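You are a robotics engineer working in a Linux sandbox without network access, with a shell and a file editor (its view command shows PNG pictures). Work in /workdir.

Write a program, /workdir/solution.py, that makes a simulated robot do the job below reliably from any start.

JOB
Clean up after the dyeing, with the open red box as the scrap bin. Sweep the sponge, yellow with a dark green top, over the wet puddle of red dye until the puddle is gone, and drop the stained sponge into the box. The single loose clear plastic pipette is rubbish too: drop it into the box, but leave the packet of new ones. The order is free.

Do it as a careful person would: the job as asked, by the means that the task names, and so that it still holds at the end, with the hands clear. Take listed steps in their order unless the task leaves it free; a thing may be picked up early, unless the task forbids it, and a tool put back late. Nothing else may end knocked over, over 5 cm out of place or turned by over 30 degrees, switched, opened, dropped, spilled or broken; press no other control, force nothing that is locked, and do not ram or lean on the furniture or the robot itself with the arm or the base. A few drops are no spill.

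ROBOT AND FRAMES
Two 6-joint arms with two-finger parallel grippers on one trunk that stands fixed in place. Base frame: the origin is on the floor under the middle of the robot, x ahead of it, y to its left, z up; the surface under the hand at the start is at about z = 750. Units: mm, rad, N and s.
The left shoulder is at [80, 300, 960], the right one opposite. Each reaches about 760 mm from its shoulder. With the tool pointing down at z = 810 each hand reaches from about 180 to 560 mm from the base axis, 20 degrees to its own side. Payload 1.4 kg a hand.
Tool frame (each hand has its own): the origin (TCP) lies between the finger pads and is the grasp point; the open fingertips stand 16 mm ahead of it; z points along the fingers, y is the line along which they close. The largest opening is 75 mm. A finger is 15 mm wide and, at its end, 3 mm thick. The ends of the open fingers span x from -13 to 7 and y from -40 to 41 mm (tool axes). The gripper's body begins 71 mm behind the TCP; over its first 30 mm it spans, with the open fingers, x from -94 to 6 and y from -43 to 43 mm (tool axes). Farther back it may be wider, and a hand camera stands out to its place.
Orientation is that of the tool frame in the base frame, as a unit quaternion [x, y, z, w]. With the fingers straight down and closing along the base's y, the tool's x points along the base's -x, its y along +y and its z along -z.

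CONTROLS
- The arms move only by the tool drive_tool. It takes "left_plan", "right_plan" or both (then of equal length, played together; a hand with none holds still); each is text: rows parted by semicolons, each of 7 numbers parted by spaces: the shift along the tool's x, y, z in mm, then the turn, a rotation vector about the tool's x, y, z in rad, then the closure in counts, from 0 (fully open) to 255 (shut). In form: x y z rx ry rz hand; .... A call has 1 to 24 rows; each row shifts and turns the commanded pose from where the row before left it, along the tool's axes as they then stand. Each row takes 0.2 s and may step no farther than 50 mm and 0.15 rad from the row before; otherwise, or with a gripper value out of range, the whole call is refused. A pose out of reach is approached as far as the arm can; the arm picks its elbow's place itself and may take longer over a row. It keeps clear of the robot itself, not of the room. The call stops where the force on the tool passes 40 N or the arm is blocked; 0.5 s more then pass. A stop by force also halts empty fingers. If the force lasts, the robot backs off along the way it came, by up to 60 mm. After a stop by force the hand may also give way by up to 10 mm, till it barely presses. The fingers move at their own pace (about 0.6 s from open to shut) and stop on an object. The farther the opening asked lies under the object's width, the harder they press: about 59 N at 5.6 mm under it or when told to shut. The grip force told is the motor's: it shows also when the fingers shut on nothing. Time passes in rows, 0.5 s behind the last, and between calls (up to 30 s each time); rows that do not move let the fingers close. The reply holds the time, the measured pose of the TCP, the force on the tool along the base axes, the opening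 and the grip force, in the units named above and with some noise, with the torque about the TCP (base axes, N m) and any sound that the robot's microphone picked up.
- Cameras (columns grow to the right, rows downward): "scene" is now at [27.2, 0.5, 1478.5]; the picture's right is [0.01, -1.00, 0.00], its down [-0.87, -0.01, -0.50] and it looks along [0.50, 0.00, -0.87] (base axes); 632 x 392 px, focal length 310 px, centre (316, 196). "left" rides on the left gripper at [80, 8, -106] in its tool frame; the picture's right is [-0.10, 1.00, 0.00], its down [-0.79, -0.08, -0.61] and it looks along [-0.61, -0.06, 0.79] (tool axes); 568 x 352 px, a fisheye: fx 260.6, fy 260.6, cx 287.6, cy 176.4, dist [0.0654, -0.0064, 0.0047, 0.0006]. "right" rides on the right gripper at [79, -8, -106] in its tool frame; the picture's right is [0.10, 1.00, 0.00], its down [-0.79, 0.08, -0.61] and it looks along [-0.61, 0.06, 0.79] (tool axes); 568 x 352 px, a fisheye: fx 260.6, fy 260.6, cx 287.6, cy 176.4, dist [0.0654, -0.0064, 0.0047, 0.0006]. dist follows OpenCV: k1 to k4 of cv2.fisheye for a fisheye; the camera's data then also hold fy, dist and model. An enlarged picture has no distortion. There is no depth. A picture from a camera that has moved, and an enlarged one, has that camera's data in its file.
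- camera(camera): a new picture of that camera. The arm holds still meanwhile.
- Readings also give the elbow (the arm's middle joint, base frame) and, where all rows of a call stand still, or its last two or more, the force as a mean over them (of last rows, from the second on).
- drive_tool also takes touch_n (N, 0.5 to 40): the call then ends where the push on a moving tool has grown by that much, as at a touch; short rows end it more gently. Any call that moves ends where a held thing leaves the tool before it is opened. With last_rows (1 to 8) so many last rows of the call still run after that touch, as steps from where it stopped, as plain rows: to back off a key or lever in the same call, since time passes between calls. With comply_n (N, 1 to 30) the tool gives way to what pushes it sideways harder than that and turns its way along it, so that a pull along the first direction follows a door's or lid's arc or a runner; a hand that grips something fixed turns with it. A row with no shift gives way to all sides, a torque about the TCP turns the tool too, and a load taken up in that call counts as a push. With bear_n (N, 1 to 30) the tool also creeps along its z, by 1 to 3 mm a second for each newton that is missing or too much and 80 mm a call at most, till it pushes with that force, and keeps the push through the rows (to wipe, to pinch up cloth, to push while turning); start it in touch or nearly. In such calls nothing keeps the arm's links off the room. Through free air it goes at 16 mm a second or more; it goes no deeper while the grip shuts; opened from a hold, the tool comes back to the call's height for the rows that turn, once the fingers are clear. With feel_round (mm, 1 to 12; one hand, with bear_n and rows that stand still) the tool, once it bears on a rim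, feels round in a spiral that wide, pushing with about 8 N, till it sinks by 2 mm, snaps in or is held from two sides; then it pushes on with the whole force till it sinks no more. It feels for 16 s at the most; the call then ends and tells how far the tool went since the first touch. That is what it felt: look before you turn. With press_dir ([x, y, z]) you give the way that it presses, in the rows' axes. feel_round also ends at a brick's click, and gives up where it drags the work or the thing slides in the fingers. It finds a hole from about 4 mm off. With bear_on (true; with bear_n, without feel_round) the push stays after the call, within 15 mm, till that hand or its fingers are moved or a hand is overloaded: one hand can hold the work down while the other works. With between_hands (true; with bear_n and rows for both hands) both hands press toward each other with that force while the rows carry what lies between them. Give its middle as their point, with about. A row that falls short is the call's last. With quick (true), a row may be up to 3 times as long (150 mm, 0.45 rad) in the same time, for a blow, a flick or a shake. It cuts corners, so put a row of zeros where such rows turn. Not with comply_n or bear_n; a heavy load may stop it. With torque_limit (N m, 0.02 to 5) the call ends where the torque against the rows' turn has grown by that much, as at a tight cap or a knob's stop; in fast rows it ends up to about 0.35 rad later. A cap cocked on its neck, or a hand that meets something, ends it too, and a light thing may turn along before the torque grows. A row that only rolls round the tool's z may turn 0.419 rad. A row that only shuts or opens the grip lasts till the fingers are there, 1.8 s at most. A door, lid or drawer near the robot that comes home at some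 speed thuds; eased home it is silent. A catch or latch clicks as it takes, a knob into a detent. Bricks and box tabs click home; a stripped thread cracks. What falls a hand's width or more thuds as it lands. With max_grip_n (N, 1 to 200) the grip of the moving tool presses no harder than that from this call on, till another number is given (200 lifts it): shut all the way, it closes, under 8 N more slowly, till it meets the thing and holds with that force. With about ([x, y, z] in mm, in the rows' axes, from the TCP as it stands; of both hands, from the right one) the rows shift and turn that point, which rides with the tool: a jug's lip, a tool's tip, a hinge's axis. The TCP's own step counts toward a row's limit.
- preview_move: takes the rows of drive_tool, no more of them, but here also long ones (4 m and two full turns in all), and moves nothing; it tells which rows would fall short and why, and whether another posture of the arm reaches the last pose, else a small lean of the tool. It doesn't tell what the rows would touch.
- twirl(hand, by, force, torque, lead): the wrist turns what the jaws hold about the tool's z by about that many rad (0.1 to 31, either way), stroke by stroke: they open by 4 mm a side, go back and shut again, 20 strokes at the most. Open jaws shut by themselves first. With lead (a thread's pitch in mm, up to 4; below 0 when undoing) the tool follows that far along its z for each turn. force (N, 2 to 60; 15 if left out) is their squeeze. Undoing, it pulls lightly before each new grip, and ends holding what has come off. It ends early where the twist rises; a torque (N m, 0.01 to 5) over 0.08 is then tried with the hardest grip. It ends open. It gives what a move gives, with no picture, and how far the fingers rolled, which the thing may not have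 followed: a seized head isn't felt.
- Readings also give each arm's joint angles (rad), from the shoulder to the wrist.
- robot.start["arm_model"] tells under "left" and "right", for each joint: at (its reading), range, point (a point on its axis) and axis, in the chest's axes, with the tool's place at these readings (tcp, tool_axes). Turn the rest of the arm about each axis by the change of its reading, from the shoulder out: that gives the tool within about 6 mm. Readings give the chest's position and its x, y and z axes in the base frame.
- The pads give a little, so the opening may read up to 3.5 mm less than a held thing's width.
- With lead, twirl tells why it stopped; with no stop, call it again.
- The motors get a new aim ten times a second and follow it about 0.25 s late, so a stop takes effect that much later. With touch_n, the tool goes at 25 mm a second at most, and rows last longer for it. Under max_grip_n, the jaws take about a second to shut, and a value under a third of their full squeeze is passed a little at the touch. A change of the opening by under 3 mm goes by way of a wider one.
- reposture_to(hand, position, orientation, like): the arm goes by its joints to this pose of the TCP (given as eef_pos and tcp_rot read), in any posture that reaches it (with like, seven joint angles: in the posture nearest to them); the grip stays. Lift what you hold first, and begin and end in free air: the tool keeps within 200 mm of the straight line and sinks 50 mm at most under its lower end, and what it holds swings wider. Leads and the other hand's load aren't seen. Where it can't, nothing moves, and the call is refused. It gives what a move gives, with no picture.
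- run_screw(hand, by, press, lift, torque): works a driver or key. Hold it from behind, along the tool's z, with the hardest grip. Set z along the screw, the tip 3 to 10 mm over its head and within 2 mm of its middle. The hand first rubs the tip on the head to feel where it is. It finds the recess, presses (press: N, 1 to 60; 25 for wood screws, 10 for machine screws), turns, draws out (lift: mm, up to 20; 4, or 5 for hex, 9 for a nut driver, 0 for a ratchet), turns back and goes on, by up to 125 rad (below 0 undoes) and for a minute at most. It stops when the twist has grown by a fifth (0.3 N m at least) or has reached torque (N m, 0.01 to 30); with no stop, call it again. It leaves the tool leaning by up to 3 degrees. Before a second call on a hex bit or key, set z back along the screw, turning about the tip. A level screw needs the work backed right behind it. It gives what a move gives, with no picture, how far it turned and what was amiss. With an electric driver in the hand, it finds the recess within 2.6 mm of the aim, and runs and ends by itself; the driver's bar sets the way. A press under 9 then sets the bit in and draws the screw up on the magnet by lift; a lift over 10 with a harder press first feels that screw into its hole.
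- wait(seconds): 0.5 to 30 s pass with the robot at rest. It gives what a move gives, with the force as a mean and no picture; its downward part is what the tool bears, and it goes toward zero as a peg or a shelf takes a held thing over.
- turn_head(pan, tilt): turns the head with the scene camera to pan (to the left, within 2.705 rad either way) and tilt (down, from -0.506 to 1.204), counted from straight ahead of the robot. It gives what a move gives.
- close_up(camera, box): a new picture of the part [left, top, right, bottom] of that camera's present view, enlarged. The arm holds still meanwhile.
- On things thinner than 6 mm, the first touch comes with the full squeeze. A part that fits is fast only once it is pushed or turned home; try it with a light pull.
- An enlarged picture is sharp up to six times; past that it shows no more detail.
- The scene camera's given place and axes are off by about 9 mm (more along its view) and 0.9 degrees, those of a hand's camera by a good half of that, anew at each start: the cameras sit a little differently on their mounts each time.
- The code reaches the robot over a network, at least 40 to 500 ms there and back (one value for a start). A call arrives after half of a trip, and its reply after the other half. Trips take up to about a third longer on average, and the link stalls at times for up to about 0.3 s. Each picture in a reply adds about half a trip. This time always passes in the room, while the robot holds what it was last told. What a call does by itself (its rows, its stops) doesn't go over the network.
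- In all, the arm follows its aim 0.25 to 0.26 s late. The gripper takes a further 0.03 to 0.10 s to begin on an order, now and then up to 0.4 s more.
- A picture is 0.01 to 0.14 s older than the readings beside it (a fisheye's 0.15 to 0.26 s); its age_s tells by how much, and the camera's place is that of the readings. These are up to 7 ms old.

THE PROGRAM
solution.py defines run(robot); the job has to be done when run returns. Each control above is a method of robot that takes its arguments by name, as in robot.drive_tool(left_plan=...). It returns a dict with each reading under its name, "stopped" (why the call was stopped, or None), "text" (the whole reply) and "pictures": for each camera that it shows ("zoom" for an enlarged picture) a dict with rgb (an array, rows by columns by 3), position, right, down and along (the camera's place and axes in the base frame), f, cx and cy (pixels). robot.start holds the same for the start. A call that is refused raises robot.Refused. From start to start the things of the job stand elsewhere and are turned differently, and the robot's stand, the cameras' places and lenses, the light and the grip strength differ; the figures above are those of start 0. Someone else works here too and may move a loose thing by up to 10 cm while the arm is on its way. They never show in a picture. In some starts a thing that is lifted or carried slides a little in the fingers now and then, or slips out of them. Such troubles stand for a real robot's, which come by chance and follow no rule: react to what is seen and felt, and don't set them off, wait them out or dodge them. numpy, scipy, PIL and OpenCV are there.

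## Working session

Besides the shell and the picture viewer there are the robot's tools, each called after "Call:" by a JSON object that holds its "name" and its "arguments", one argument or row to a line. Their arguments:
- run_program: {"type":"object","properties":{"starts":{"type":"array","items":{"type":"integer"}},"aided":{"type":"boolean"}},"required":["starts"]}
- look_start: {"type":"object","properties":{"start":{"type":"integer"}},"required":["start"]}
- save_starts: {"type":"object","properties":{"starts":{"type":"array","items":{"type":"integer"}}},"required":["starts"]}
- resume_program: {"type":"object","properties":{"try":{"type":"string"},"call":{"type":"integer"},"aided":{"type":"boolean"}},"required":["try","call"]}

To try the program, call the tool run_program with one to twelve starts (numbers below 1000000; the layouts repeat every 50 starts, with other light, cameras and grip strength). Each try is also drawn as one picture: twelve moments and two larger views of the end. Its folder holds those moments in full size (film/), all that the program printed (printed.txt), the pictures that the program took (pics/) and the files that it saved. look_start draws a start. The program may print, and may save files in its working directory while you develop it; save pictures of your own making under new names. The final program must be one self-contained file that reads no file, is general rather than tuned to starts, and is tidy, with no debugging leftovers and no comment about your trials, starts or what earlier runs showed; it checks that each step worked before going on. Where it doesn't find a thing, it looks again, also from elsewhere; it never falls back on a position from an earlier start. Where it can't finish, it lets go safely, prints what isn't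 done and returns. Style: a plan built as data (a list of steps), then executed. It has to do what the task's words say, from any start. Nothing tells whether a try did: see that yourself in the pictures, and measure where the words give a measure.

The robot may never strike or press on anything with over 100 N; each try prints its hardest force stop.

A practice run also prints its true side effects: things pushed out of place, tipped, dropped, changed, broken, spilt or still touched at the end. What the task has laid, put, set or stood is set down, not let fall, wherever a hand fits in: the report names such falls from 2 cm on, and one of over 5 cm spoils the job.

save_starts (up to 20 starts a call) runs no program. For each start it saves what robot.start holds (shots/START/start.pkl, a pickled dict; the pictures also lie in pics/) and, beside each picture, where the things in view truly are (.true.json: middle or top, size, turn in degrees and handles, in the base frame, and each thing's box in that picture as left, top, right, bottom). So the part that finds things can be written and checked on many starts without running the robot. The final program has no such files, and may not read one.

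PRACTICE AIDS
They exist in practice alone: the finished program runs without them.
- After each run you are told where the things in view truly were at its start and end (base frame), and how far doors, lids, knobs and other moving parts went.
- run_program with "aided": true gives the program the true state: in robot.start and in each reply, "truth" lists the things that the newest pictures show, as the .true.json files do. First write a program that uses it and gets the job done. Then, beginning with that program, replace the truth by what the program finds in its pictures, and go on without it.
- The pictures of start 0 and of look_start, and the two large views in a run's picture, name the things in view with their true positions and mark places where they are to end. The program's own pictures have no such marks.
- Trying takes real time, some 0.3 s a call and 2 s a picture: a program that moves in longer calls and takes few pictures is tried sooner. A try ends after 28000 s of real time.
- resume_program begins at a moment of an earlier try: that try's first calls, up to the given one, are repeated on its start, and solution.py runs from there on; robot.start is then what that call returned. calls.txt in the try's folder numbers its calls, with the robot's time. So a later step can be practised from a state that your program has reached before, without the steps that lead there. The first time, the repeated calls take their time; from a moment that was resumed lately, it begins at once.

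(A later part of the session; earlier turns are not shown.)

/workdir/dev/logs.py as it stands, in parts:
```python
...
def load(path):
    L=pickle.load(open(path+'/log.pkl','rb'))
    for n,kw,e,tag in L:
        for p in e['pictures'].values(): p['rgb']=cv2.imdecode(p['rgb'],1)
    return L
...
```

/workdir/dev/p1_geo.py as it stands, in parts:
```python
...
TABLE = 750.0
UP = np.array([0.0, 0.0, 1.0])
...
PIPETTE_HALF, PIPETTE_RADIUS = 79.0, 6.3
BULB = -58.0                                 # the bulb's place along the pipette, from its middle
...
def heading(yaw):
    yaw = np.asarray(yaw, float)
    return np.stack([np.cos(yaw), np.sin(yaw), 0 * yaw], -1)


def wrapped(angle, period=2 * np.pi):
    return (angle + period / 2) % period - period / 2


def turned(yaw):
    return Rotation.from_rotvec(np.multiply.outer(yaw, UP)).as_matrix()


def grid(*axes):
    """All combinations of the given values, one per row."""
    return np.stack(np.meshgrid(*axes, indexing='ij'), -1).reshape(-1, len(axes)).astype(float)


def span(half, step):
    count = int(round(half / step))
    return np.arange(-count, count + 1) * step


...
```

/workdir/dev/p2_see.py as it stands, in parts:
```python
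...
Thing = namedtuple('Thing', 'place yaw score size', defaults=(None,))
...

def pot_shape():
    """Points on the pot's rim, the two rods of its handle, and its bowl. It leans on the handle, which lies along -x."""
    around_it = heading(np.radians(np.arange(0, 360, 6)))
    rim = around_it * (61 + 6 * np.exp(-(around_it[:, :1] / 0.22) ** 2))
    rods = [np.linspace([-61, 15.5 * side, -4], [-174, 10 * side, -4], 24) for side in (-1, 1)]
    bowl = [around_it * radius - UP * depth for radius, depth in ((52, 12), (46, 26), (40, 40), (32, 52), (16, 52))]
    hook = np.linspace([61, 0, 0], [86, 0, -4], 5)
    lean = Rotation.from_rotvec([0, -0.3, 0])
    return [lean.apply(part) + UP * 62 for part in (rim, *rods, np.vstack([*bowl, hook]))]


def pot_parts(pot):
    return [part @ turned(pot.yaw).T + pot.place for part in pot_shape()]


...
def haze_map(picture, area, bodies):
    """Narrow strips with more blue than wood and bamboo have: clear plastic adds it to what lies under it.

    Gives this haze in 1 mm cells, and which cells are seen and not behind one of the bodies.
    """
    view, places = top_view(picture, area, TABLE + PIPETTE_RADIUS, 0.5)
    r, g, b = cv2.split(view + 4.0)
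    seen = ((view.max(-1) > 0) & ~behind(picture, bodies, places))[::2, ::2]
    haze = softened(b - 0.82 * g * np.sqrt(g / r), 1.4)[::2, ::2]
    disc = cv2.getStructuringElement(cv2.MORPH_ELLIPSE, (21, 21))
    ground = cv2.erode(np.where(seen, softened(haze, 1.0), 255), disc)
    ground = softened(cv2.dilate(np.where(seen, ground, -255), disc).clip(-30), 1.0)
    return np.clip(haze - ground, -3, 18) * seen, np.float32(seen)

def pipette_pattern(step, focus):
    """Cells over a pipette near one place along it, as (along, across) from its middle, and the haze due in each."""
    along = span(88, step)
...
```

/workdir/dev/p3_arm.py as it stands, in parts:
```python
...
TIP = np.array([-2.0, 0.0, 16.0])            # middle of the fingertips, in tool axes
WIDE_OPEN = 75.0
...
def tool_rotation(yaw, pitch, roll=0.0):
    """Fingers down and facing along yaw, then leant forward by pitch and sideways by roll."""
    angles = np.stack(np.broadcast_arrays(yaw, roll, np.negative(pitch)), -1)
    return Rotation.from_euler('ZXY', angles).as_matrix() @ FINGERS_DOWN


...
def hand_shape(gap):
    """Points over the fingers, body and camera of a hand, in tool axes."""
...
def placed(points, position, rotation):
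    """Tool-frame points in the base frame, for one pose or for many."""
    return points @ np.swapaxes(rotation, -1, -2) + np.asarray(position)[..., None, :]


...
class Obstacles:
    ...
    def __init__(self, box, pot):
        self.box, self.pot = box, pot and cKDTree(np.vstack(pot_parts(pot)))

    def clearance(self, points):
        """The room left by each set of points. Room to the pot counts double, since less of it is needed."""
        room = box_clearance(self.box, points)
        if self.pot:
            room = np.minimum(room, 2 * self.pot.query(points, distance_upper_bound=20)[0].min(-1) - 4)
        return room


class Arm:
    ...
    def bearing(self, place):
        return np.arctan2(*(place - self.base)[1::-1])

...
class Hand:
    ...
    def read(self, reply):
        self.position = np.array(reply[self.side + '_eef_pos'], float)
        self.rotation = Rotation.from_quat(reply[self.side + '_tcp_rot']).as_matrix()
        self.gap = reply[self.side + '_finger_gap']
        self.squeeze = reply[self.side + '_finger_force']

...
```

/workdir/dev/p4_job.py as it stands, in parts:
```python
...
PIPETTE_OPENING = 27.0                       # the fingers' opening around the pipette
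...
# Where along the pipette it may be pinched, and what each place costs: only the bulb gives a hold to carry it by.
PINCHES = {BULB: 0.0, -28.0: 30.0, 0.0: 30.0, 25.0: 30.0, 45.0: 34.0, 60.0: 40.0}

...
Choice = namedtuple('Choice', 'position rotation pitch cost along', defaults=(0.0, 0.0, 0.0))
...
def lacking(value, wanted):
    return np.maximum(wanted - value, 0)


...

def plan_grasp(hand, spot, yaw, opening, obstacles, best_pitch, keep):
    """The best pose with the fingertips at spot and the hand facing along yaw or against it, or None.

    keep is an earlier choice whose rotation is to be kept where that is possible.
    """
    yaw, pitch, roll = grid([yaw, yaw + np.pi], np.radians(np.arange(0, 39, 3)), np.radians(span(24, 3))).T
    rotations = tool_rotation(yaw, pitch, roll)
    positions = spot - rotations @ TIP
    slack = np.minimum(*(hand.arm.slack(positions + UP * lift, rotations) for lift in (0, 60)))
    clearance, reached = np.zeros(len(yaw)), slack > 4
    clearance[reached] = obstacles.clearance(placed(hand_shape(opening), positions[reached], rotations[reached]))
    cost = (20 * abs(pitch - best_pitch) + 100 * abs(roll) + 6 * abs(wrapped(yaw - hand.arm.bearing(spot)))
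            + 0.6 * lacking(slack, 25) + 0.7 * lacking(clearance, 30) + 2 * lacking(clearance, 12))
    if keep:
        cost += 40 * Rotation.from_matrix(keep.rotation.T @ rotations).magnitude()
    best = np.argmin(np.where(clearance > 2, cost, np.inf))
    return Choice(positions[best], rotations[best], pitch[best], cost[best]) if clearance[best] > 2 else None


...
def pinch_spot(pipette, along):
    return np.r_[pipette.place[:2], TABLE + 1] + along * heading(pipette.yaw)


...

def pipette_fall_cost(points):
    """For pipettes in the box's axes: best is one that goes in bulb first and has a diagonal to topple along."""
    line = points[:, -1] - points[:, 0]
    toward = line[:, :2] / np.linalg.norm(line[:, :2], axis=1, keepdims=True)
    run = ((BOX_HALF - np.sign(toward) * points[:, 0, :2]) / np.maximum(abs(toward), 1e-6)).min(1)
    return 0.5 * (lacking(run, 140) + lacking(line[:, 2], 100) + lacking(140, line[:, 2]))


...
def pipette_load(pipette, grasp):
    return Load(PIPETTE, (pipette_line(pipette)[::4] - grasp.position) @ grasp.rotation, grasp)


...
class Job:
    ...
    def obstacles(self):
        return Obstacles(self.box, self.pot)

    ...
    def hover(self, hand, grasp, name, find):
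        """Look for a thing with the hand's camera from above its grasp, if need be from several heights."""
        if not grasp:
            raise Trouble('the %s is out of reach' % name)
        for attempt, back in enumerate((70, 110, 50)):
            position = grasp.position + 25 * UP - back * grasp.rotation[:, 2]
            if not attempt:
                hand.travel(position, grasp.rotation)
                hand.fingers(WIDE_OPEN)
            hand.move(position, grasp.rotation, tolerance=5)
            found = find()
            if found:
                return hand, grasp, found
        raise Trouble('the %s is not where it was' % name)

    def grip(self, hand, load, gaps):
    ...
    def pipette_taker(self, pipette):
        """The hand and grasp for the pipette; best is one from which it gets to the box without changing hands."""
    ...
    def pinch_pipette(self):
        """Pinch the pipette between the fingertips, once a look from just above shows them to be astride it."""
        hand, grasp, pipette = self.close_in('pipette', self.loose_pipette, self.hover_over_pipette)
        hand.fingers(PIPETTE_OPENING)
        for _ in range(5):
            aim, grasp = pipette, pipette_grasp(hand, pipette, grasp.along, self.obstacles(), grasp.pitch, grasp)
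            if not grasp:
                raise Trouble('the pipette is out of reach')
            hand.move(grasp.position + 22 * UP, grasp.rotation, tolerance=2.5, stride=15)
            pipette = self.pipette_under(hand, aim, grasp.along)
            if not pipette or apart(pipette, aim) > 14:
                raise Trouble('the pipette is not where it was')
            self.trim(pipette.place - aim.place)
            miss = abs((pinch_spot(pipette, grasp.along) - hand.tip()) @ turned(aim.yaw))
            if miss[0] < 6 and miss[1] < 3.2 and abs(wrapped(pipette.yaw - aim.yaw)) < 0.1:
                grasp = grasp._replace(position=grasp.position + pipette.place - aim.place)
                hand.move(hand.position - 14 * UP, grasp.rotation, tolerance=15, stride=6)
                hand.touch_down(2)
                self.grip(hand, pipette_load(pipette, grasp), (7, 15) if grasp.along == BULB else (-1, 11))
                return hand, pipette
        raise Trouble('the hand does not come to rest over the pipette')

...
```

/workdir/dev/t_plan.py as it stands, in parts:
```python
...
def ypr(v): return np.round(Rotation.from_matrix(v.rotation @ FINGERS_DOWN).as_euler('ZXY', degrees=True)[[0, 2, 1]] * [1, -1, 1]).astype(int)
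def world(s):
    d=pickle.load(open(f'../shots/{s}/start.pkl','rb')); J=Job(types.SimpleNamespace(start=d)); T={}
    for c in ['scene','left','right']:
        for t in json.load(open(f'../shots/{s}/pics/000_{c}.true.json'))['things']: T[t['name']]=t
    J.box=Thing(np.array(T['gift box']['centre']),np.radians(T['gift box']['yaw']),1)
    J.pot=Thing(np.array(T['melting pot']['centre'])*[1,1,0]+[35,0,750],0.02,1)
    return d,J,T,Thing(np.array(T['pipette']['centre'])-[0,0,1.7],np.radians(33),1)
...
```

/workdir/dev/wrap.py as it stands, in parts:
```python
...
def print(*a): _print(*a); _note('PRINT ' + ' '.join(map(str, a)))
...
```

```bash
cd /workdir/dev; cat t_plan.py; cat wrap.py; cat build.sh; cat tr.py; cat t1.py
```

```text
import pickle,json,time,types,sys
from main import *
from multiprocessing import Pool
def ypr(v): return np.round(Rotation.from_matrix(v.rotation @ FINGERS_DOWN).as_euler('ZXY', degrees=True)[[0, 2, 1]] * [1, -1, 1]).astype(int)
def world(s):
    d=pickle.load(open(f'../shots/{s}/start.pkl','rb')); J=Job(types.SimpleNamespace(start=d)); T={}
    for c in ['scene','left','right']:
        for t in json.load(open(f'../shots/{s}/pics/000_{c}.true.json'))['things']: T[t['name']]=t
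    J.box=Thing(np.array(T['gift box']['centre']),np.radians(T['gift box']['yaw']),1)
    J.pot=Thing(np.array(T['melting pot']['centre'])*[1,1,0]+[35,0,750],0.02,1)
    return d,J,T,Thing(np.array(T['pipette']['centre'])-[0,0,1.7],np.radians(33),1)
def moved(a):
    s,dx,dy,dyaw=a; d,J,T,pp=world(s); pp=pp._replace(place=pp.place+[dx,dy,0],yaw=pp.yaw+np.radians(dyaw)); t=time.time()
    h,g=J.pipette_taker(pp)
    if not g: return '%s NONE'%(a,)
    O=J.obstacles(); c=plan_slide(pp,g,O)
    return '%s %s along %d ypr%s cost %.0f clear %.0f slide %s %s %.1fs'%(a,h.side,g.along,ypr(g),g.cost,O.clearance(placed(hand_shape(PIPETTE_OPENING),g.position,g.rotation)),(c.position-g.position).round()[:2],ypr(c)[0]-ypr(g)[0],time.time()-t)
def relay(s):
    d,J,T,pp=world(s); h,g=J.pipette_taker(pp); h.load=pipette_load(pp,g)
    o='%d %s ypr%s c%.0f '%(s,h.side,ypr(g),g.cost)
    if J.left.arm.distance(J.box.place)<735: return None
    pic=balanced(d['pictures']['scene'],J.gains); b=find_box(pic); pic['position']=pic['position']+(J.box.place-b.place)*[1,1,0]
    p=plan_set_down(h,J.right,pic,J.obstacles())
    if not p: return o+'NO ROOM'
    L=placed(h.load.points,p.position,p.rotation); q=Thing(np.r_[L[2,:2],756.3],np.arctan2(*(L[-1]-L[0])[1::-1]),1)
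    h2,g2=J.pipette_taker(q); ld=pipette_load(q,g2); dr=plan_drop(h2,ld,J.box,22)
    P=dr and placed(ld.points,dr.position,dr.rotation)
    return o+'set %s ypr%s c%.0f | %s ypr%s c%.0f rise %s'%(p.position.round()[:2],ypr(p),p.cost,h2.side,ypr(g2),g2.cost,dr and round(P[-1,2]-P[0,2]))
if __name__=='__main__':
    if sys.argv[1]=='moved': R=Pool(2).map(moved,[(s,*m) for s in (0,9,13,10) for m in ((0,0,0),(4,-15,3),(7,-27,5),(8,-41,7),(-20,-50,0))])
    else: R=Pool(2).map(relay,range(36))
    print('\n'.join(filter(None,R)))


# ---- development wrapper ----
import pickle as _pk, sys as _sys, time as _time
_TRACE = []; _last = None
def _who():
    f, names = _sys._getframe(2), []
    while f:
        if isinstance(f.f_locals.get('self'), Job) and not f.f_code.co_name.startswith('<'): names.append(f.f_code.co_name)
        f = f.f_back
    return '/'.join(names[::-1][1:] or names)
class _Spy:
    def __init__(s, robot):
        s._r = robot; s.start = robot.start; s.Refused = robot.Refused; s.log = []; s.t = 0
        s._add('start', {}, robot.start, '')
    def _add(s, n, kw, r, tag):
        e = {k: v for k, v in r.items() if k != 'pictures'}
        e['pictures'] = {c: {k: (v if k != 'rgb' else cv2.imencode('.png', np.ascontiguousarray(v))[1]) for k, v in p.items()} for c, p in r.get('pictures', {}).items()}
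        s.log.append((n, kw, e, tag)); s.t = r.get('time', s.t)
        if r.get('stopped'): _note('STOP ' + r['stopped'])
    def __getattr__(s, n):
        f = getattr(s._r, n)
        def g(**kw):
            r = f(**kw); s._add(n, kw, r, _who()); return r
        return g
def _fmt(v):
    if isinstance(v, Thing): return '%s yaw %.0f s %.3f %s' % (v.place.round(1), np.degrees(v.yaw), v.score, np.round(v.size, 1) if v.size is not None else '')
    if isinstance(v, Stain):
        global _last
        d = (_last - v.map).max() if _last is not None and _last.shape == v.map.shape else -1; _last = v.map
        return '%s strength %.3f mean %.3f change %.3f' % (v.place.round(0), v.strength, v.map.mean(), d)
    if isinstance(v, Choice): return '%s ypr%s cost %.0f along %.0f' % (v.position.round(0), np.round(Rotation.from_matrix(v.rotation @ FINGERS_DOWN).as_euler('ZXY', degrees=True)[[0, 2, 1]] * [1, -1, 1]), v.cost, v.along)
    return str(np.round(v, 1)) if isinstance(v, np.ndarray) else str(v)
def _note(t): _TRACE.append('%d t%.0f %s' % (len(_spy.log) - 1, _spy.t, t))
_lg = Hand.let_go
def _let_go(h):
    _note('LET GO %s at %s gap %.1f planned pts %s' % (h.load.kind.name, h.position.round(0), h.gap, placed(h.load.points, h.position, h.rotation).mean(0).round(0)))
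    if 'truth' in _spy.start:
        r = _spy.camera(camera=h.side); r2 = _spy.camera(camera='scene')
        T = {t['name']: t for t in r['truth'] + r2['truth']}
        _note('   truth ' + ' '.join('%s %s' % (n, T[n]['centre']) for n in (h.load.kind.name, 'gift box') if n in T))
    _lg(h)
Hand.let_go = _let_go
def _traced(name, f):
    def g(*a, **k):
        v = f(*a, **k); _note('%s %s' % (name, _fmt(v))); return v
    return g
for _n in [n for n in list(globals()) if n.startswith(('find_', 'plan_')) and n != 'plan_grasp' or n in ('camera_shift', 'sponge_grasp')]: globals()[_n] = _traced(_n, globals()[_n])
_pg = Job.grip
def _grip(s, hand, load, gaps):
    _note('GRIP %s %s at %s' % (hand.side, _fmt(load.grasp), hand.position.round(0))); _pg(s, hand, load, gaps); _note('   gap %.1f' % hand.gap)
Job.grip = _grip
_print = print
def print(*a): _print(*a); _note('PRINT ' + ' '.join(map(str, a)))
_run = run
def run(robot):
    global _spy
    _spy = _Spy(robot)
    try: _run(_spy)
    finally:
        _pk.dump(_spy.log, open('log.pkl', 'wb')); open('trace.txt', 'w').write('\n'.join(_TRACE) + '\n')
cd /workdir/dev
cat p1_geo.py p2_see.py p3_arm.py p4_job.py > main.py
if [ "$1" = final ]; then cp main.py ../solution.py; else cat main.py wrap.py > ../solution.py; fi
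import sys
from logs import *
path='../runs/'+sys.argv[1]; a,b=int(sys.argv[2]),int(sys.argv[3])
L=load(path); last={}; notes={}
for l in open(path+'/trace.txt'):
    notes.setdefault(int(l.split()[0]),[]).append(l.split(' ',2)[2].strip())
for i,(n,kw,e,tag) in enumerate(L):
    ch=[]
    for t in e.get('truth',[]):
        if t['name'] in ('pipette','sponge','gift box','melting pot','place mat'):
            v=np.r_[t['centre'],t.get('yaw',0) or 0]
            if t['name'] in last and abs(v-last[t['name']]).max()>2.5 and not (v[2]>790 and last[t['name']][2]>790 and t['name']!='gift box'): ch.append('%s->%s'%(t['name'],v.astype(int)))
            if t['name'] not in last or abs(v-last[t['name']]).max()>2.5: last[t['name']]=v
    if not a<=i<=b: continue
    s=''
    if n=='drive_tool':
        side='left' if 'left_plan' in kw else 'right'
        s='%s%s g%.0f F%s r%d'%(side[0].upper(),np.round(e[side+'_eef_pos']).astype(int),e[side+'_finger_gap'],np.round(e[side+'_contact_force']).astype(int),len(kw[side+'_plan'].split(';')))
    N=[x for x in notes.get(i,[]) if not x.startswith(('plan_grasp None','camera_shift'))]
    if len(sys.argv)>4 and not ch and not N: continue
    print(i,n[:5],tag.split('/')[-1][:12],s,*ch,'|',' | '.join(x[:75] for x in N))
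from logs import *
from main import *
import re
def get(run,i):
    L=load('../runs/'+run); st=[e for n,kw,e,t in L[:i+1] if 'left_eef_pos' in e][-1]
    n,kw,e,tag=L[i]; c=list(e['pictures'])[0]; cam=kw['camera']; p=balanced(e['pictures'][c],wood_gains(L[0][2]['pictures'][cam]['rgb']))
    if cam!='scene':
        for l in open('../runs/%s/trace.txt'%run):
            if 'camera_shift [' in l and L[int(l.split()[0])][1]['camera']==cam:
                p['position']=p['position']+Rotation.from_quat(st[cam+'_tcp_rot']).as_matrix()@np.array(re.findall(r'-?\d+\.\d*',l.split('shift')[1]),float)
    return p,{t['name']:t for t in e.get('truth',[])}
if __name__=='__main__':
  rows=[]
  for run,ids in (('012_start9',(11,18)),('012_start13',(11,18))):
    V=[]
    for i in ids:
        p,T=get(run,i); tp=np.array(T['pipette']['centre']); f=find_pipette(p,around(tp,120),0.5,[])
        p['position']=p['position']+(tp-f.place)*[1,1,0]; V.append(p)
    c=np.array(T['melting pot']['centre'])
    for z in (795,805,815):
        a=(c[0]-150,c[0]+150,c[1]-80,c[1]+80)
        A,B=[np.clip(top_view(p,a,z,0.6)[0][::-1,::-1,1]*1.3,0,255).astype(np.uint8) for p in V]
        rows.append(np.dstack([B,B,A]))
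  cv2.imwrite('../out/m.png',mont(rows,6,['795','805','815']*2))
```

View /workdir/start0/pics/000_scene.png

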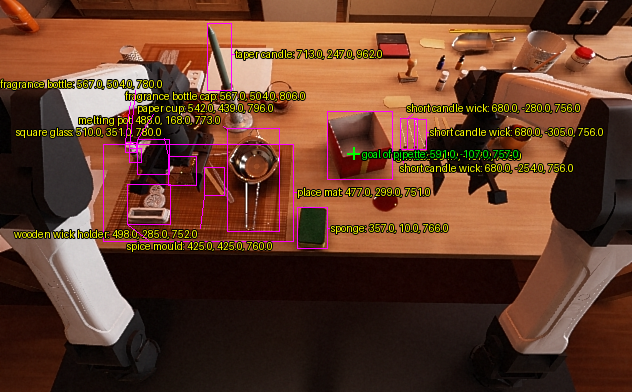

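```bash
cd /workdir/dev; python t_plan.py moved; python -c "
import json
for t in json.load(open('../shots/0/pics/000_scene.true.json'))['things']: print({k:v for k,v in t.items() if k not in ('box',)})
"
```

```text
(0, 0, 0, 0) left along -58 ypr[33 24  0] cost 14 clear 25 slide [0. 0.] 0 1.6s
(0, 4, -15, 3) left along -58 ypr[36 12  0] cost 41 clear 4 slide [-8.  8.] 0 1.0s
(0, 7, -27, 5) left along 60 ypr[38  6  0] cost 48 clear 26 slide [-1.  1.] -18 1.2s
(0, 8, -41, 7) left along -58 ypr[40  3  0] cost 45 clear 3 slide [-32.  24.] 0 1.4s
(0, -20, -50, 0) left along -58 ypr[33  0  0] cost 45 clear 3 slide [-8. 24.] 0 1.3s
(9, 0, 0, 0) left along -58 ypr[33 27  0] cost 48 clear 26 slide [0. 0.] 0 0.6s
(9, 4, -15, 3) left along -58 ypr[ 36  21 -12] cost 79 clear 14 slide [0. 0.] 0 0.6s
(9, 7, -27, 5) left along -58 ypr[38 33  3] cost 93 clear 2 slide [ 0. 32.] 0 0.6s
(9, 8, -41, 7) left along -58 ypr[40 27  0] cost 84 clear 3 slide [-8. 40.] 0 0.6s
(9, -20, -50, 0) left along -58 ypr[33 18 -3] cost 85 clear 5 slide [ 0. 32.] 0 0.9s
(13, 0, 0, 0) left along -58 ypr[33 24  0] cost 14 clear 25 slide [0. 0.] 0 1.2s
(13, 4, -15, 3) left along -58 ypr[36 12  0] cost 40 clear 4 slide [-8.  8.] 0 1.2s
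(13, 7, -27, 5) left along -58 ypr[38 33  3] cost 92 clear 2 slide [ 0. 32.] 0 0.9s
(13, 8, -41, 7) left along -58 ypr[40 27  0] cost 83 clear 3 slide [-8. 40.] 0 1.5s
(13, -20, -50, 0) left along -58 ypr[33 18 -3] cost 46 clear 5 slide [ 0. 32.] 0 1.1s
(10, 0, 0, 0) right along -58 ypr[33 27  0] cost 12 clear 26 slide [0. 0.] 0 1.6s
(10, 4, -15, 3) left along -58 ypr[36 12  0] cost 42 clear 4 slide [-8.  8.] 0 1.7s
(10, 7, -27, 5) left along 60 ypr[38  6 -3] cost 54 clear 30 slide [-0.  1.] -18 1.5s
(10, 8, -41, 7) right along -58 ypr[40 27  0] cost 45 clear 3 slide [-8. 40.] 0 1.8s
(10, -20, -50, 0) right along -58 ypr[33 18 -3] cost 42 clear 5 slide [ 0. 32.] 0 1.2s
{'name': 'sponge', 'centre': [357.0, 10.0, 766.0], 'corners': [[404.0, 37.0, 753.0], [314.0, 43.0, 753.0], [310.0, -17.0, 767.0], [400.0, -23.0, 779.0]], 'top_z': 782.0}
{'name': 'gift box', 'centre': [591.0, -107.0, 798.0], 'size': [131.0, 131.0, 97.0], 'yaw': 106.0, 'tilt': 0, 'foot_top_z': [750.0, 847.0]}
{'name': 'pipette', 'centre': [494.0, 262.0, 758.0], 'size': [158.0, 12.0, 13.0], 'yaw': 33.0, 'tilt': 0, 'foot_top_z': [751.0, 765.0]}
{'name': 'place mat', 'centre': [477.0, 299.0, 751.0], 'size': [450.0, 300.0, 1.0], 'yaw': -90.0, 'tilt': 0, 'foot_top_z': [750.0, 751.0]}
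{'name': 'square glass', 'centre': [510.0, 351.0, 780.0], 'size': [59.0, 59.0, 58.0], 'yaw': -93.0, 'tilt': 0, 'foot_top_z': [751.0, 809.0]}
{'name': 'wooden wick holder', 'centre': [498.0, 285.0, 752.0], 'size': [116.0, 10.0, 2.0], 'yaw': 38.0, 'tilt': 0, 'foot_top_z': [751.0, 753.0]}
{'name': 'spice mould', 'centre': [425.0, 425.0, 760.0], 'size': [98.0, 113.0, 18.0], 'yaw': -90.0, 'tilt': 0, 'foot_top_z': [751.0, 769.0]}
{'name': 'melting pot', 'centre': [488.0, 168.0, 773.0], 'size': [134.0, 277.0, 59.0], 'yaw': -89.0, 'tilt': 17, 'foot_top_z': [705.0, 841.0], 'handles': [[414.0, 167.0, 771.0]]}
{'name': 'paper cup', 'centre': [542.0, 439.0, 796.0], 'size': [67.0, 67.0, 89.0], 'yaw': 108.0, 'tilt': 180, 'foot_top_z': [751.0, 841.0]}
{'name': 'long candle wick', 'centre': [582.0, 334.0, 757.0], 'size': [165.0, 12.0, 12.0], 'yaw': -85.0, 'tilt': 0, 'foot_top_z': [751.0, 763.0]}
{'name': 'fragrance bottle cap', 'centre': [567.0, 504.0, 806.0], 'size': [21.0, 21.0, 18.0], 'yaw': -98.0, 'tilt': 0, 'foot_top_z': [798.0, 815.0]}
{'name': 'fragrance bottle', 'centre': [567.0, 504.0, 780.0], 'size': [24.0, 24.0, 58.0], 'yaw': -98.0, 'tilt': 0, 'foot_top_z': [751.0, 809.0]}
{'name': 'short candle wick', 'centre': [680.0, -305.0, 756.0], 'size': [120.0, 12.0, 12.0], 'yaw': 6.0, 'tilt': 0, 'foot_top_z': [750.0, 762.0]}
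{'name': 'short candle wick', 'centre': [680.0, -280.0, 756.0], 'size': [120.0, 12.0, 12.0], 'yaw': 3.0, 'tilt': 0, 'foot_top_z': [750.0, 762.0]}
{'name': 'short candle wick', 'centre': [680.0, -254.0, 756.0], 'size': [120.0, 12.0, 12.0], 'yaw': 0.0, 'tilt': 0, 'foot_top_z': [750.0, 762.0]}
{'name': 'taper candle', 'centre': [713.0, 247.0, 962.0], 'size': [21.0, 21.0, 199.0], 'yaw': -90.0, 'tilt': 0, 'foot_top_z': [862.0, 1061.0]}
```

```bash
cd /workdir/dev; cat > /tmp/a.py <<'E'
import sys; sys.path.insert(0,'/workdir/dev')
from t_plan import *
d,J,T,pp=world(0); tree=cKDTree(np.vstack(pot_parts(J.pot))); S=hand_shape(27)
for roll in (-9,-6,-3,0,3,6):
    o=[]
    for p in range(0,34,6):
        R=tool_rotation(pp.yaw,np.radians(p),np.radians(roll)); P=placed(S,pinch_spot(pp,BULB)-R@TIP,R); dd=tree.query(P)[0]; i=dd.argmin()
        o.append('%2d:%4.1f %s'%(p,dd[i],S[i].round().astype(int)))
    print(roll,' '.join(o))
for s in range(36):
    d,J,T,pp=world(s); print(s,pp.place[:2]-[494,262],J.box.place[:2],end=' ; ')
E
python /tmp/a.py
```

```text
-9  0:15.2 [-45 -29 -37]  6:17.0 [-39 -26 -30] 12:18.4 [-39 -26 -30] 18:20.9 [-39 -26 -30] 24:22.7 [-33 -23 -22] 30:20.4 [  6 -26 -30]
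-6  0:12.1 [-45 -29 -37]  6:14.2 [-45 -29 -37] 12:15.4 [-39 -26 -30] 18:17.9 [-39 -26 -30] 24:20.0 [-33 -23 -22] 30:18.1 [  6 -26 -30]
-3  0: 9.0 [-38 -29 -37]  6:11.0 [-45 -29 -37] 12:12.4 [-39 -26 -30] 18:14.8 [-39 -26 -30] 24:17.3 [-39 -26 -30] 30:15.9 [  6 -26 -30]
0  0: 5.9 [-38 -29 -37]  6: 7.9 [-45 -29 -37] 12: 9.4 [-39 -26 -30] 18:11.6 [-39 -26 -30] 24:14.5 [-39 -26 -30] 30:13.7 [  6 -26 -30]
3  0: 3.1 [-38 -29 -37]  6: 5.1 [-45 -29 -37] 12: 6.6 [-39 -26 -30] 18: 8.5 [-39 -26 -30] 24:11.6 [-39 -26 -30] 30:11.6 [  6 -26 -30]
6  0: 0.5 [-30 -29 -37]  6: 3.6 [-45 -29 -37] 12: 4.2 [-39 -26 -30] 18: 5.4 [-39 -26 -30] 24: 8.4 [-39 -26 -30] 30: 9.7 [  6 -26 -30]
0 [0. 0.] [ 591. -107.] ; 1 [  50. -100.] [ 641. -118.] ; 2 [   0. -100.] [ 580. -186.] ; 3 [   0. -100.] [ 627. -136.] ; 4 [  0. -50.] [ 566. -103.] ; 5 [50.  0.] [632. -93.] ; 6 [  0. -50.] [557. -53.] ; 7 [0. 0.] [ 625. -119.] ; 8 [ 50. -50.] [677. -97.] ; 9 [100. -50.] [ 749. -130.] ; 10 [   0. -100.] [ 565. -149.] ; 11 [50.  0.] [635. -81.] ; 12 [ 100. -100.] [ 734. -212.] ; 13 [100.   0.] [730. -37.] ; 14 [50.  0.] [662. -32.] ; 15 [  0. -50.] [565. -71.] ; 16 [ 50. -50.] [ 707. -107.] ; 17 [0. 0.] [639. -62.] ; 18 [50.  0.] [662.  -8.] ; 19 [  50. -100.] [ 688. -218.] ; 20 [50.  0.] [541.   6.] ; 21 [  50. -100.] [ 709. -178.] ; 22 [100.   0.] [758. -71.] ; 23 [ 50. -50.] [577. -74.] ; 24 [ 50. -50.] [ 650. -120.] ; 25 [  0. -50.] [ 601. -105.] ; 26 [ 50. -50.] [659. -69.] ; 27 [  0. -50.] [ 578. -112.] ; 28 [  0. -50.] [ 634. -104.] ; 29 [ 50. -50.] [ 690. -126.] ; 30 [ 100. -100.] [ 700. -213.] ; 31 [ 50. -50.] [ 681. -127.] ; 32 [50.  0.] [699. -87.] ; 33 [  0. -50.] [487. -79.] ; 34 [100. -50.] [ 708. -136.] ; 35 [  50. -100.] [ 717. -128.] ; 
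```

```bash
cd /workdir/dev; python - <<'E'
import re
p=open('p2_see.py').read()
old=p[p.index('def pot_shape():'):p.index('def pot_parts(pot):')]
new='''def pot_shape():
    """Points on the pot's rim, on each rod of its handle, and on all the rest. It leans on the handle, along -x."""
    ring = heading(np.radians(np.arange(0, 360, 6)))
    rim = ring * (61 + 6 * np.exp(-(ring[:, :1] / 0.22) ** 2))
    rods = [np.linspace([-61, 15.5 * side, -4], [-174, 10 * side, -4], 24) for side in (-1, 1, -0.5, 0, 0.5)]
    bowl = [ring * radius - UP * np.interp(radius, [32, 40, 46, 52, 61], [52, 40, 26, 12, 0])
            for radius in (4, 12, 20, 28, 36, 42, 46, 50, 55)]
    hook = np.linspace([61, 0, 0], [86, 0, -4], 5)
    lean = Rotation.from_rotvec([0, -0.3, 0])
    return [lean.apply(part) + UP * 62 for part in (rim, *rods[:2], np.vstack([*rods[2:], *bowl, hook]))]


'''
p=p.replace(old,new)
p=p.replace("np.float32(seen)\n\ndef pipette_pattern","np.float32(seen)\n\n\ndef pipette_pattern")
open('p2_see.py','w').write(p)

p=open('p3_arm.py').read()
p=p.replace('''        """The room left by each set of points. Room to the pot counts double, since less of it is needed."""''','''        """The room left by each set of points. Room to the pot counts for more, since less of it is needed."""''')
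p=p.replace("2 * self.pot.query(points, distance_upper_bound=20)[0].min(-1) - 4","2.5 * self.pot.query(points, distance_upper_bound=18)[0].min(-1) - 7")
open('p3_arm.py','w').write(p)

p=open('p4_job.py').read()
old=p[p.index('def plan_grasp('):p.index('def pipette_fall_cost')]
new='''def plan_grasp(hand, spot, yaws, opening, obstacles, best_pitch, keep):
    """The best pose with the fingertips at spot and the hand facing along one of the yaws, or None.

    keep is an earlier choice whose rotation is to be kept where that is possible.
    """
    yaw, pitch, roll = grid(yaws, np.radians(np.arange(0, 39, 3)), np.radians(span(21, 3))).T
    rotations = tool_rotation(yaw, pitch, roll)
    positions = spot - rotations @ TIP
    slack = np.minimum(*(hand.arm.slack(positions + UP * lift, rotations) for lift in (0, 60)))
    clearance, reached = np.zeros(len(yaw)), slack > 4
    points = placed(hand_shape(opening), positions[reached], rotations[reached])
    clearance[reached] = np.minimum(obstacles.clearance(points), obstacles.clearance(points + 22 * UP))
    cost = (35 * abs(pitch - best_pitch) + 60 * abs(roll) + 10 * abs(wrapped(yaw - hand.arm.bearing(spot)))
            + 0.6 * lacking(slack, 25) + 0.7 * lacking(clearance, 28) + 4 * lacking(clearance, 14))
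    if keep:
        cost += 40 * Rotation.from_matrix(keep.rotation.T @ rotations).magnitude()
    best = np.argmin(np.where(clearance > 5, cost, np.inf))
    return Choice(positions[best], rotations[best], pitch[best], cost[best]) if clearance[best] > 5 else None


def sponge_grasp(hand, sponge, obstacles, keep=None):
    spot = np.r_[sponge.place[:2], TABLE + sponge.size[2] - 19]
    return plan_grasp(hand, spot, [sponge.yaw, sponge.yaw + np.pi], WIDE_OPEN, obstacles, 0.35, keep)


def pinch_spot(pipette, along):
    return np.r_[pipette.place[:2], TABLE + 1] + along * heading(pipette.yaw)


def pipette_line(pipette):
    return pipette.place + np.outer(np.linspace(-PIPETTE_HALF, PIPETTE_HALF, 17), heading(pipette.yaw))


def pipette_grasp(hand, pipette, along, obstacles, best_pitch, keep=None):
    """A pinch at this place along the pipette. One near the tip may be askew, to swing the bulb away from the pot."""
    yaws = [pipette.yaw, pipette.yaw + np.pi]
    if along > 0 and obstacles.pot:
        pot_side = np.sign(((obstacles.pot.place - pipette.place) @ turned(pipette.yaw))[1])
        yaws += [pipette.yaw + pot_side * twist for twist in (0.2, 0.4)]
    grasp = plan_grasp(hand, pinch_spot(pipette, along), yaws, PIPETTE_OPENING, obstacles, best_pitch, keep)
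    return grasp and grasp._replace(along=along, cost=grasp.cost + PINCHES[along])


def pinched(pipette, grasp):
    """The pipette as it lies once the fingers have shut on it and so turned it into line with them."""
    twist = wrapped(np.arctan2(grasp.rotation[1, 1], grasp.rotation[0, 1]) - np.pi / 2 - pipette.yaw, np.pi)
    pivot = pinch_spot(pipette, grasp.along)
    return pipette._replace(place=pivot + turned(twist) @ (pipette.place - pivot), yaw=pipette.yaw + twist)


def plan_slide(pipette, grasp, obstacles):
    """The pose to which a pinched pipette has to slide, if at all, to be taken by its bulb and lifted."""
    pivot, facing = pinch_spot(pipette, grasp.along), tool_rotation(pipette.yaw, 0.25)
    needed = [pipette_line(pipette) + UP * height for height in range(10, 100, 10)]
    needed.append(placed(hand_shape(PIPETTE_OPENING - 16), grasp.position, grasp.rotation))
    if grasp.along != BULB:
        needed.append(placed(hand_shape(PIPETTE_OPENING + 8), pinch_spot(pipette, BULB) - facing @ TIP, facing))
    moves = grid(span(48, 8), span(48, 8), [0], np.radians(span(24, 6)))
    clearance = obstacles.clearance(placed(np.vstack(needed) - pivot, pivot + moves[:, :3], turned(moves[:, 3])))
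    cost = np.linalg.norm(moves[:, :3], axis=1) + 60 * abs(moves[:, 3]) + 6 * lacking(clearance, 12)
    *shift, turn = moves[np.argmin(cost)]
    return grasp._replace(position=pivot + shift + turned(turn) @ (grasp.position - pivot),
                          rotation=turned(turn) @ grasp.rotation)


'''
p=p.replace(old,new)
p=p.replace('''                self.grip(hand, pipette_load(pipette, grasp), (7, 15) if grasp.along == BULB else (-1, 11))
                return hand, pipette''','''                pipette = pinched(pipette, grasp)
                self.grip(hand, pipette_load(pipette, grasp), (7, 15) if grasp.along == BULB else (-1, 11))
                return hand, pipette''')
p=p.replace("enumerate((70, 110, 50))","enumerate((70, 110, 90))")
open('p4_job.py','w').write(p)
p=open('p3_arm.py').read()
p=p.replace("self.box, self.pot = box, pot and cKDTree(np.vstack(pot_parts(pot)))","self.box, self.pot = box, pot\n        self.pot_points = pot and cKDTree(np.vstack(pot_parts(pot)))")
p=p.replace("2.5 * self.pot.query(","2.5 * self.pot_points.query(")
open('p3_arm.py','w').write(p)
p=open('t_plan.py').read()
p=p.replace("c=plan_slide(pp,g,O)","q=pinched(pp,g); c=plan_slide(q,g,O); ld=pipette_load(q,g); L=placed(ld.points,c.position,c.rotation); q2=Thing(np.r_[L[2,:2],756.3],np.arctan2(*(L[-1]-L[0])[1::-1]),1); h2,g2=J.pipette_taker(q2)")
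p=p.replace("slide %s %s %.1fs'%(","slide %s %s -> %s %.0f then %d %s %.1fs'%(").replace("ypr(c)[0]-ypr(g)[0],time","ypr(c)[0]-ypr(g)[0],(q2.place-np.array(T['pipette']['centre']))[:2].round(),np.degrees(q2.yaw),g2.along,ypr(g2),time")
open('t_plan.py','w').write(p)
E
sh build.sh; python t_plan.py moved
```

```text
(0, 0, 0, 0) left along -58 ypr[33  6 -6] cost 14 clear 28 slide [0. 0.] 0 -> [-0.  0.] 33 then -58 [33  6 -6] 2.3s
(0, 4, -15, 3) left along -58 ypr[ 36   6 -21] cost 32 clear 26 slide [0. 0.] 0 -> [  4. -15.] 36 then -58 [ 36   6 -21] 2.4s
(0, 7, -27, 5) left along 60 ypr[38  6  0] cost 48 clear 31 slide [-1.  1.] -18 -> [ -2. -11.] 20 then -58 [20 15  0] 2.7s
(0, 8, -41, 7) left along 60 ypr[40  0 -6] cost 60 clear 30 slide [0. 1.] -24 -> [ -4. -19.] 16 then -58 [16 15  0] 3.1s
(0, -20, -50, 0) NONE
(9, 0, 0, 0) left along -58 ypr[33 27  0] cost 49 clear 31 slide [0. 0.] 0 -> [0. 0.] 33 then -58 [33 27  0] 1.5s
(9, 4, -15, 3) left along -58 ypr[ 36  18 -18] cost 73 clear 27 slide [0. 0.] 0 -> [  4. -15.] 36 then -58 [ 36  18 -18] 1.5s
(9, 7, -27, 5) left along 45 ypr[ 15  21 -21] cost 71 clear 25 slide [0. 0.] 0 -> [ -1. -11.] 15 then -58 [15 27  0] 1.7s
(9, 8, -41, 7) left along 60 ypr[ 40  12 -21] cost 92 clear 18 slide [1. 3.] -24 -> [ -4. -19.] 16 then -58 [16 27  0] 1.7s
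(9, -20, -50, 0) NONE
(13, 0, 0, 0) left along -58 ypr[33  6 -6] cost 14 clear 28 slide [0. 0.] 0 -> [0. 0.] 33 then -58 [33  6 -6] 2.1s
(13, 4, -15, 3) left along -58 ypr[ 36   6 -21] cost 32 clear 26 slide [0. 0.] 0 -> [  4. -15.] 36 then -58 [ 36   6 -21] 2.2s
(13, 7, -27, 5) left along 45 ypr[ 15  21 -21] cost 70 clear 25 slide [0. 0.] 0 -> [ -1. -11.] 15 then -58 [15 12  0] 2.2s
(13, 8, -41, 7) left along 60 ypr[ 40  12 -21] cost 90 clear 18 slide [1. 3.] -24 -> [ -4. -19.] 16 then -58 [16 15  0] 2.2s
(13, -20, -50, 0) NONE
(10, 0, 0, 0) right along -58 ypr[33 27  0] cost 16 clear 31 slide [0. 0.] 0 -> [0. 0.] 33 then -58 [33 27  0] 3.9s
(10, 4, -15, 3) left along -58 ypr[ 36   6 -21] cost 34 clear 26 slide [0. 0.] 0 -> [  4. -15.] 36 then -58 [ 36   6 -21] 3.7s
(10, 7, -27, 5) left along 60 ypr[27  6 -6] cost 54 clear 32 slide [0. 0.] -6 -> [ -2. -11.] 21 then -58 [21 15  0] 2.9s
(10, 8, -41, 7) left along 60 ypr[40  3 -9] cost 62 clear 26 slide [0. 2.] -24 -> [ -4. -19.] 16 then -58 [16 15  0] 3.3s
(10, -20, -50, 0) NONE
```

```bash
cd /workdir/dev; python - <<'E'
p=open('p4_job.py').read()
p=p.replace("PINCHES = {BULB: 0.0, -28.0: 30.0, 0.0: 30.0, 25.0: 30.0, 45.0: 34.0, 60.0: 40.0}","PINCHES = {BULB: 0.0, -28.0: 25.0, 0.0: 25.0, 25.0: 25.0, 45.0: 27.0, 58.0: 31.0, 69.0: 42.0}")
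p=p.replace('''    cost = (35 * abs(pitch - best_pitch) + 60 * abs(roll) + 10 * abs(wrapped(yaw - hand.arm.bearing(spot)))
            + 0.6 * lacking(slack, 25) + 0.7 * lacking(clearance, 28) + 4 * lacking(clearance, 14))''','''    cost = (35 * abs(pitch - best_pitch) + 45 * abs(roll) + 300 * roll ** 2 + 10 * abs(wrapped(yaw - hand.arm.bearing(spot)))
            + 0.6 * lacking(slack, 25) + 0.7 * lacking(clearance, 28) + 4 * lacking(clearance, 14))''')
p=p.replace("np.radians(span(21, 3))","np.radians(span(27, 3))")
p=p.replace("for twist in (0.2, 0.4)]","for twist in (0.17, 0.34, 0.5)]")
open('p4_job.py','w').write(p)
p=open('t_plan.py').read()
p=p.replace("(-20,-50,0))","(-20,-50,0),(12,-58,-7),(15,-55,10))").replace("(0,9,13,10)","(0,5,9,13,10)")
open('t_plan.py','w').write(p)
E
sh build.sh; python t_plan.py moved
```

```text
(0, 0, 0, 0) left along -58 ypr[33  6 -6] cost 16 clear 28 slide [0. 0.] 0 -> [-0.  0.] 33 then -58 [33  6 -6] 3.7s
(0, 4, -15, 3) left along 58 ypr[7 6 0] cost 35 clear 26 slide [0. 0.] 0 -> [-7. 12.] 7 then -58 [7 6 0] 3.9s
(0, 7, -27, 5) left along 58 ypr[38  6  0] cost 39 clear 27 slide [-1.  1.] -18 -> [ -2. -11.] 20 then -58 [20 15  0] 4.0s
(0, 8, -41, 7) left along 69 ypr[40  6 -3] cost 53 clear 32 slide [-0.  2.] -24 -> [ -5. -16.] 16 then -58 [16  9  0] 4.4s
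(0, -20, -50, 0) left along 69 ypr[  4   6 -24] cost 125 clear 16 slide [0. 0.] 0 -> [-31. -18.] 4 then -58 [4 6 0] 4.7s
(0, 12, -58, -7) left along 69 ypr[ 26   0 -18] cost 112 clear 14 slide [2. 9.] -24 -> [  5. -22.] 2 then -58 [ 2 15  0] 4.9s
(0, 15, -55, 10) left along 69 ypr[43  6 -3] cost 61 clear 20 slide [-8.  9.] -24 -> [ -8. -22.] 19 then -58 [19 15  0] 4.6s
(5, 0, 0, 0) left along -58 ypr[33  6 -6] cost 16 clear 28 slide [0. 0.] 0 -> [0. 0.] 33 then -58 [33  6 -6] 2.8s
(5, 4, -15, 3) left along 45 ypr[ 7 15 -6] cost 47 clear 21 slide [0. 0.] 0 -> [-4.  6.] 7 then -58 [7 6 0] 2.9s
(5, 7, -27, 5) left along 58 ypr[38 12 -9] cost 61 clear 23 slide [-0.  2.] -18 -> [ -2. -11.] 20 then -58 [20 15  0] 3.2s
(5, 8, -41, 7) left along 58 ypr[ 40   6 -12] cost 76 clear 19 slide [0. 2.] -24 -> [ -3. -20.] 16 then -58 [16 15  0] 3.3s
(5, -20, -50, 0) left along 69 ypr[  4  12 -24] cost 128 clear 15 slide [0. 0.] 0 -> [-31. -18.] 4 then -58 [4 6 0] 4.1s
(5, 12, -58, -7) left along 69 ypr[ 26   6 -27] cost 166 clear 12 slide [ 3. 10.] -24 -> [  5. -22.] 2 then -58 [ 2 15  0] 3.5s
(5, 15, -55, 10) left along 69 ypr[ 43   6 -15] cost 91 clear 28 slide [-7. 10.] -24 -> [ -8. -22.] 19 then -58 [19 15  0] 3.5s
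(9, 0, 0, 0) left along -58 ypr[33 27  0] cost 49 clear 31 slide [0. 0.] 0 -> [0. 0.] 33 then -58 [33 27  0] 2.2s
(9, 4, -15, 3) left along -58 ypr[ 36  21 -12] cost 84 clear 15 slide [0. 0.] 0 -> [  4. -15.] 36 then -58 [ 36  21 -12] 1.9s
(9, 7, -27, 5) left along 58 ypr[  9  27 -12] cost 75 clear 20 slide [0. 0.] 0 -> [-5. -1.] 9 then -58 [ 9 27  0] 2.3s
(9, 8, -41, 7) left along 69 ypr[ 11  27 -18] cost 111 clear 16 slide [0. 0.] 0 -> [ -7. -10.] 11 then -58 [11 27  0] 2.4s
(9, -20, -50, 0) left along 69 ypr[  4  24 -24] cost 136 clear 18 slide [0. 0.] 0 -> [-31. -18.] 4 then -58 [ 4 27  0] 3.0s
(9, 12, -58, -7) NONE
(9, 15, -55, 10) left along 69 ypr[ 43  12 -24] cost 139 clear 23 slide [-7. 11.] -24 -> [ -8. -22.] 19 then -58 [19 27  0] 2.3s
(13, 0, 0, 0) left along -58 ypr[33  6 -6] cost 15 clear 28 slide [0. 0.] 0 -> [0. 0.] 33 then -58 [33  6 -6] 2.9s
(13, 4, -15, 3) left along -58 ypr[ 36  18 -12] cost 48 clear 14 slide [0. 0.] 0 -> [  4. -15.] 36 then -58 [ 36  18 -12] 3.6s
(13, 7, -27, 5) left along 58 ypr[  9  27 -12] cost 75 clear 20 slide [0. 0.] 0 -> [-5. -1.] 9 then -58 [9 6 0] 2.5s
(13, 8, -41, 7) left along 69 ypr[ 11  27 -18] cost 110 clear 16 slide [0. 0.] 0 -> [ -7. -10.] 11 then -58 [11  6  0] 2.6s
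(13, -20, -50, 0) left along 69 ypr[  4  24 -24] cost 135 clear 18 slide [0. 0.] 0 -> [-31. -18.] 4 then -58 [4 6 0] 3.3s
(13, 12, -58, -7) NONE
(13, 15, -55, 10) left along 69 ypr[ 43  12 -24] cost 138 clear 23 slide [-7. 11.] -24 -> [ -8. -22.] 19 then -58 [19 15  0] 3.0s
(10, 0, 0, 0) right along -58 ypr[33 27  0] cost 16 clear 31 slide [0. 0.] 0 -> [0. 0.] 33 then -58 [33 27  0] 4.8s
(10, 4, -15, 3) left along 58 ypr[ 7  9 -3] cost 40 clear 31 slide [0. 0.] 0 -> [-7. 12.] 7 then -58 [7 6 0] 4.0s
(10, 7, -27, 5) left along 58 ypr[38  6 -3] cost 45 clear 30 slide [-0.  1.] -18 -> [ -2. -11.] 20 then -58 [20 15  0] 4.3s
(10, 8, -41, 7) left along 58 ypr[40  0 -9] cost 59 clear 29 slide [1. 1.] -24 -> [ -3. -20.] 16 then -58 [16 15  0] 4.7s
(10, -20, -50, 0) left along 69 ypr[  4   6 -24] cost 127 clear 16 slide [0. 0.] 0 -> [-31. -18.] 4 then -58 [4 6 0] 5.2s
(10, 12, -58, -7) left along 69 ypr[ 26   0 -18] cost 116 clear 14 slide [2. 9.] -24 -> [  5. -22.] 2 then -58 [ 2 15  0] 4.3s
(10, 15, -55, 10) left along 69 ypr[43  6 -6] cost 69 clear 22 slide [-8. 10.] -24 -> [ -8. -22.] 19 then -58 [19 15  0] 4.6s
```

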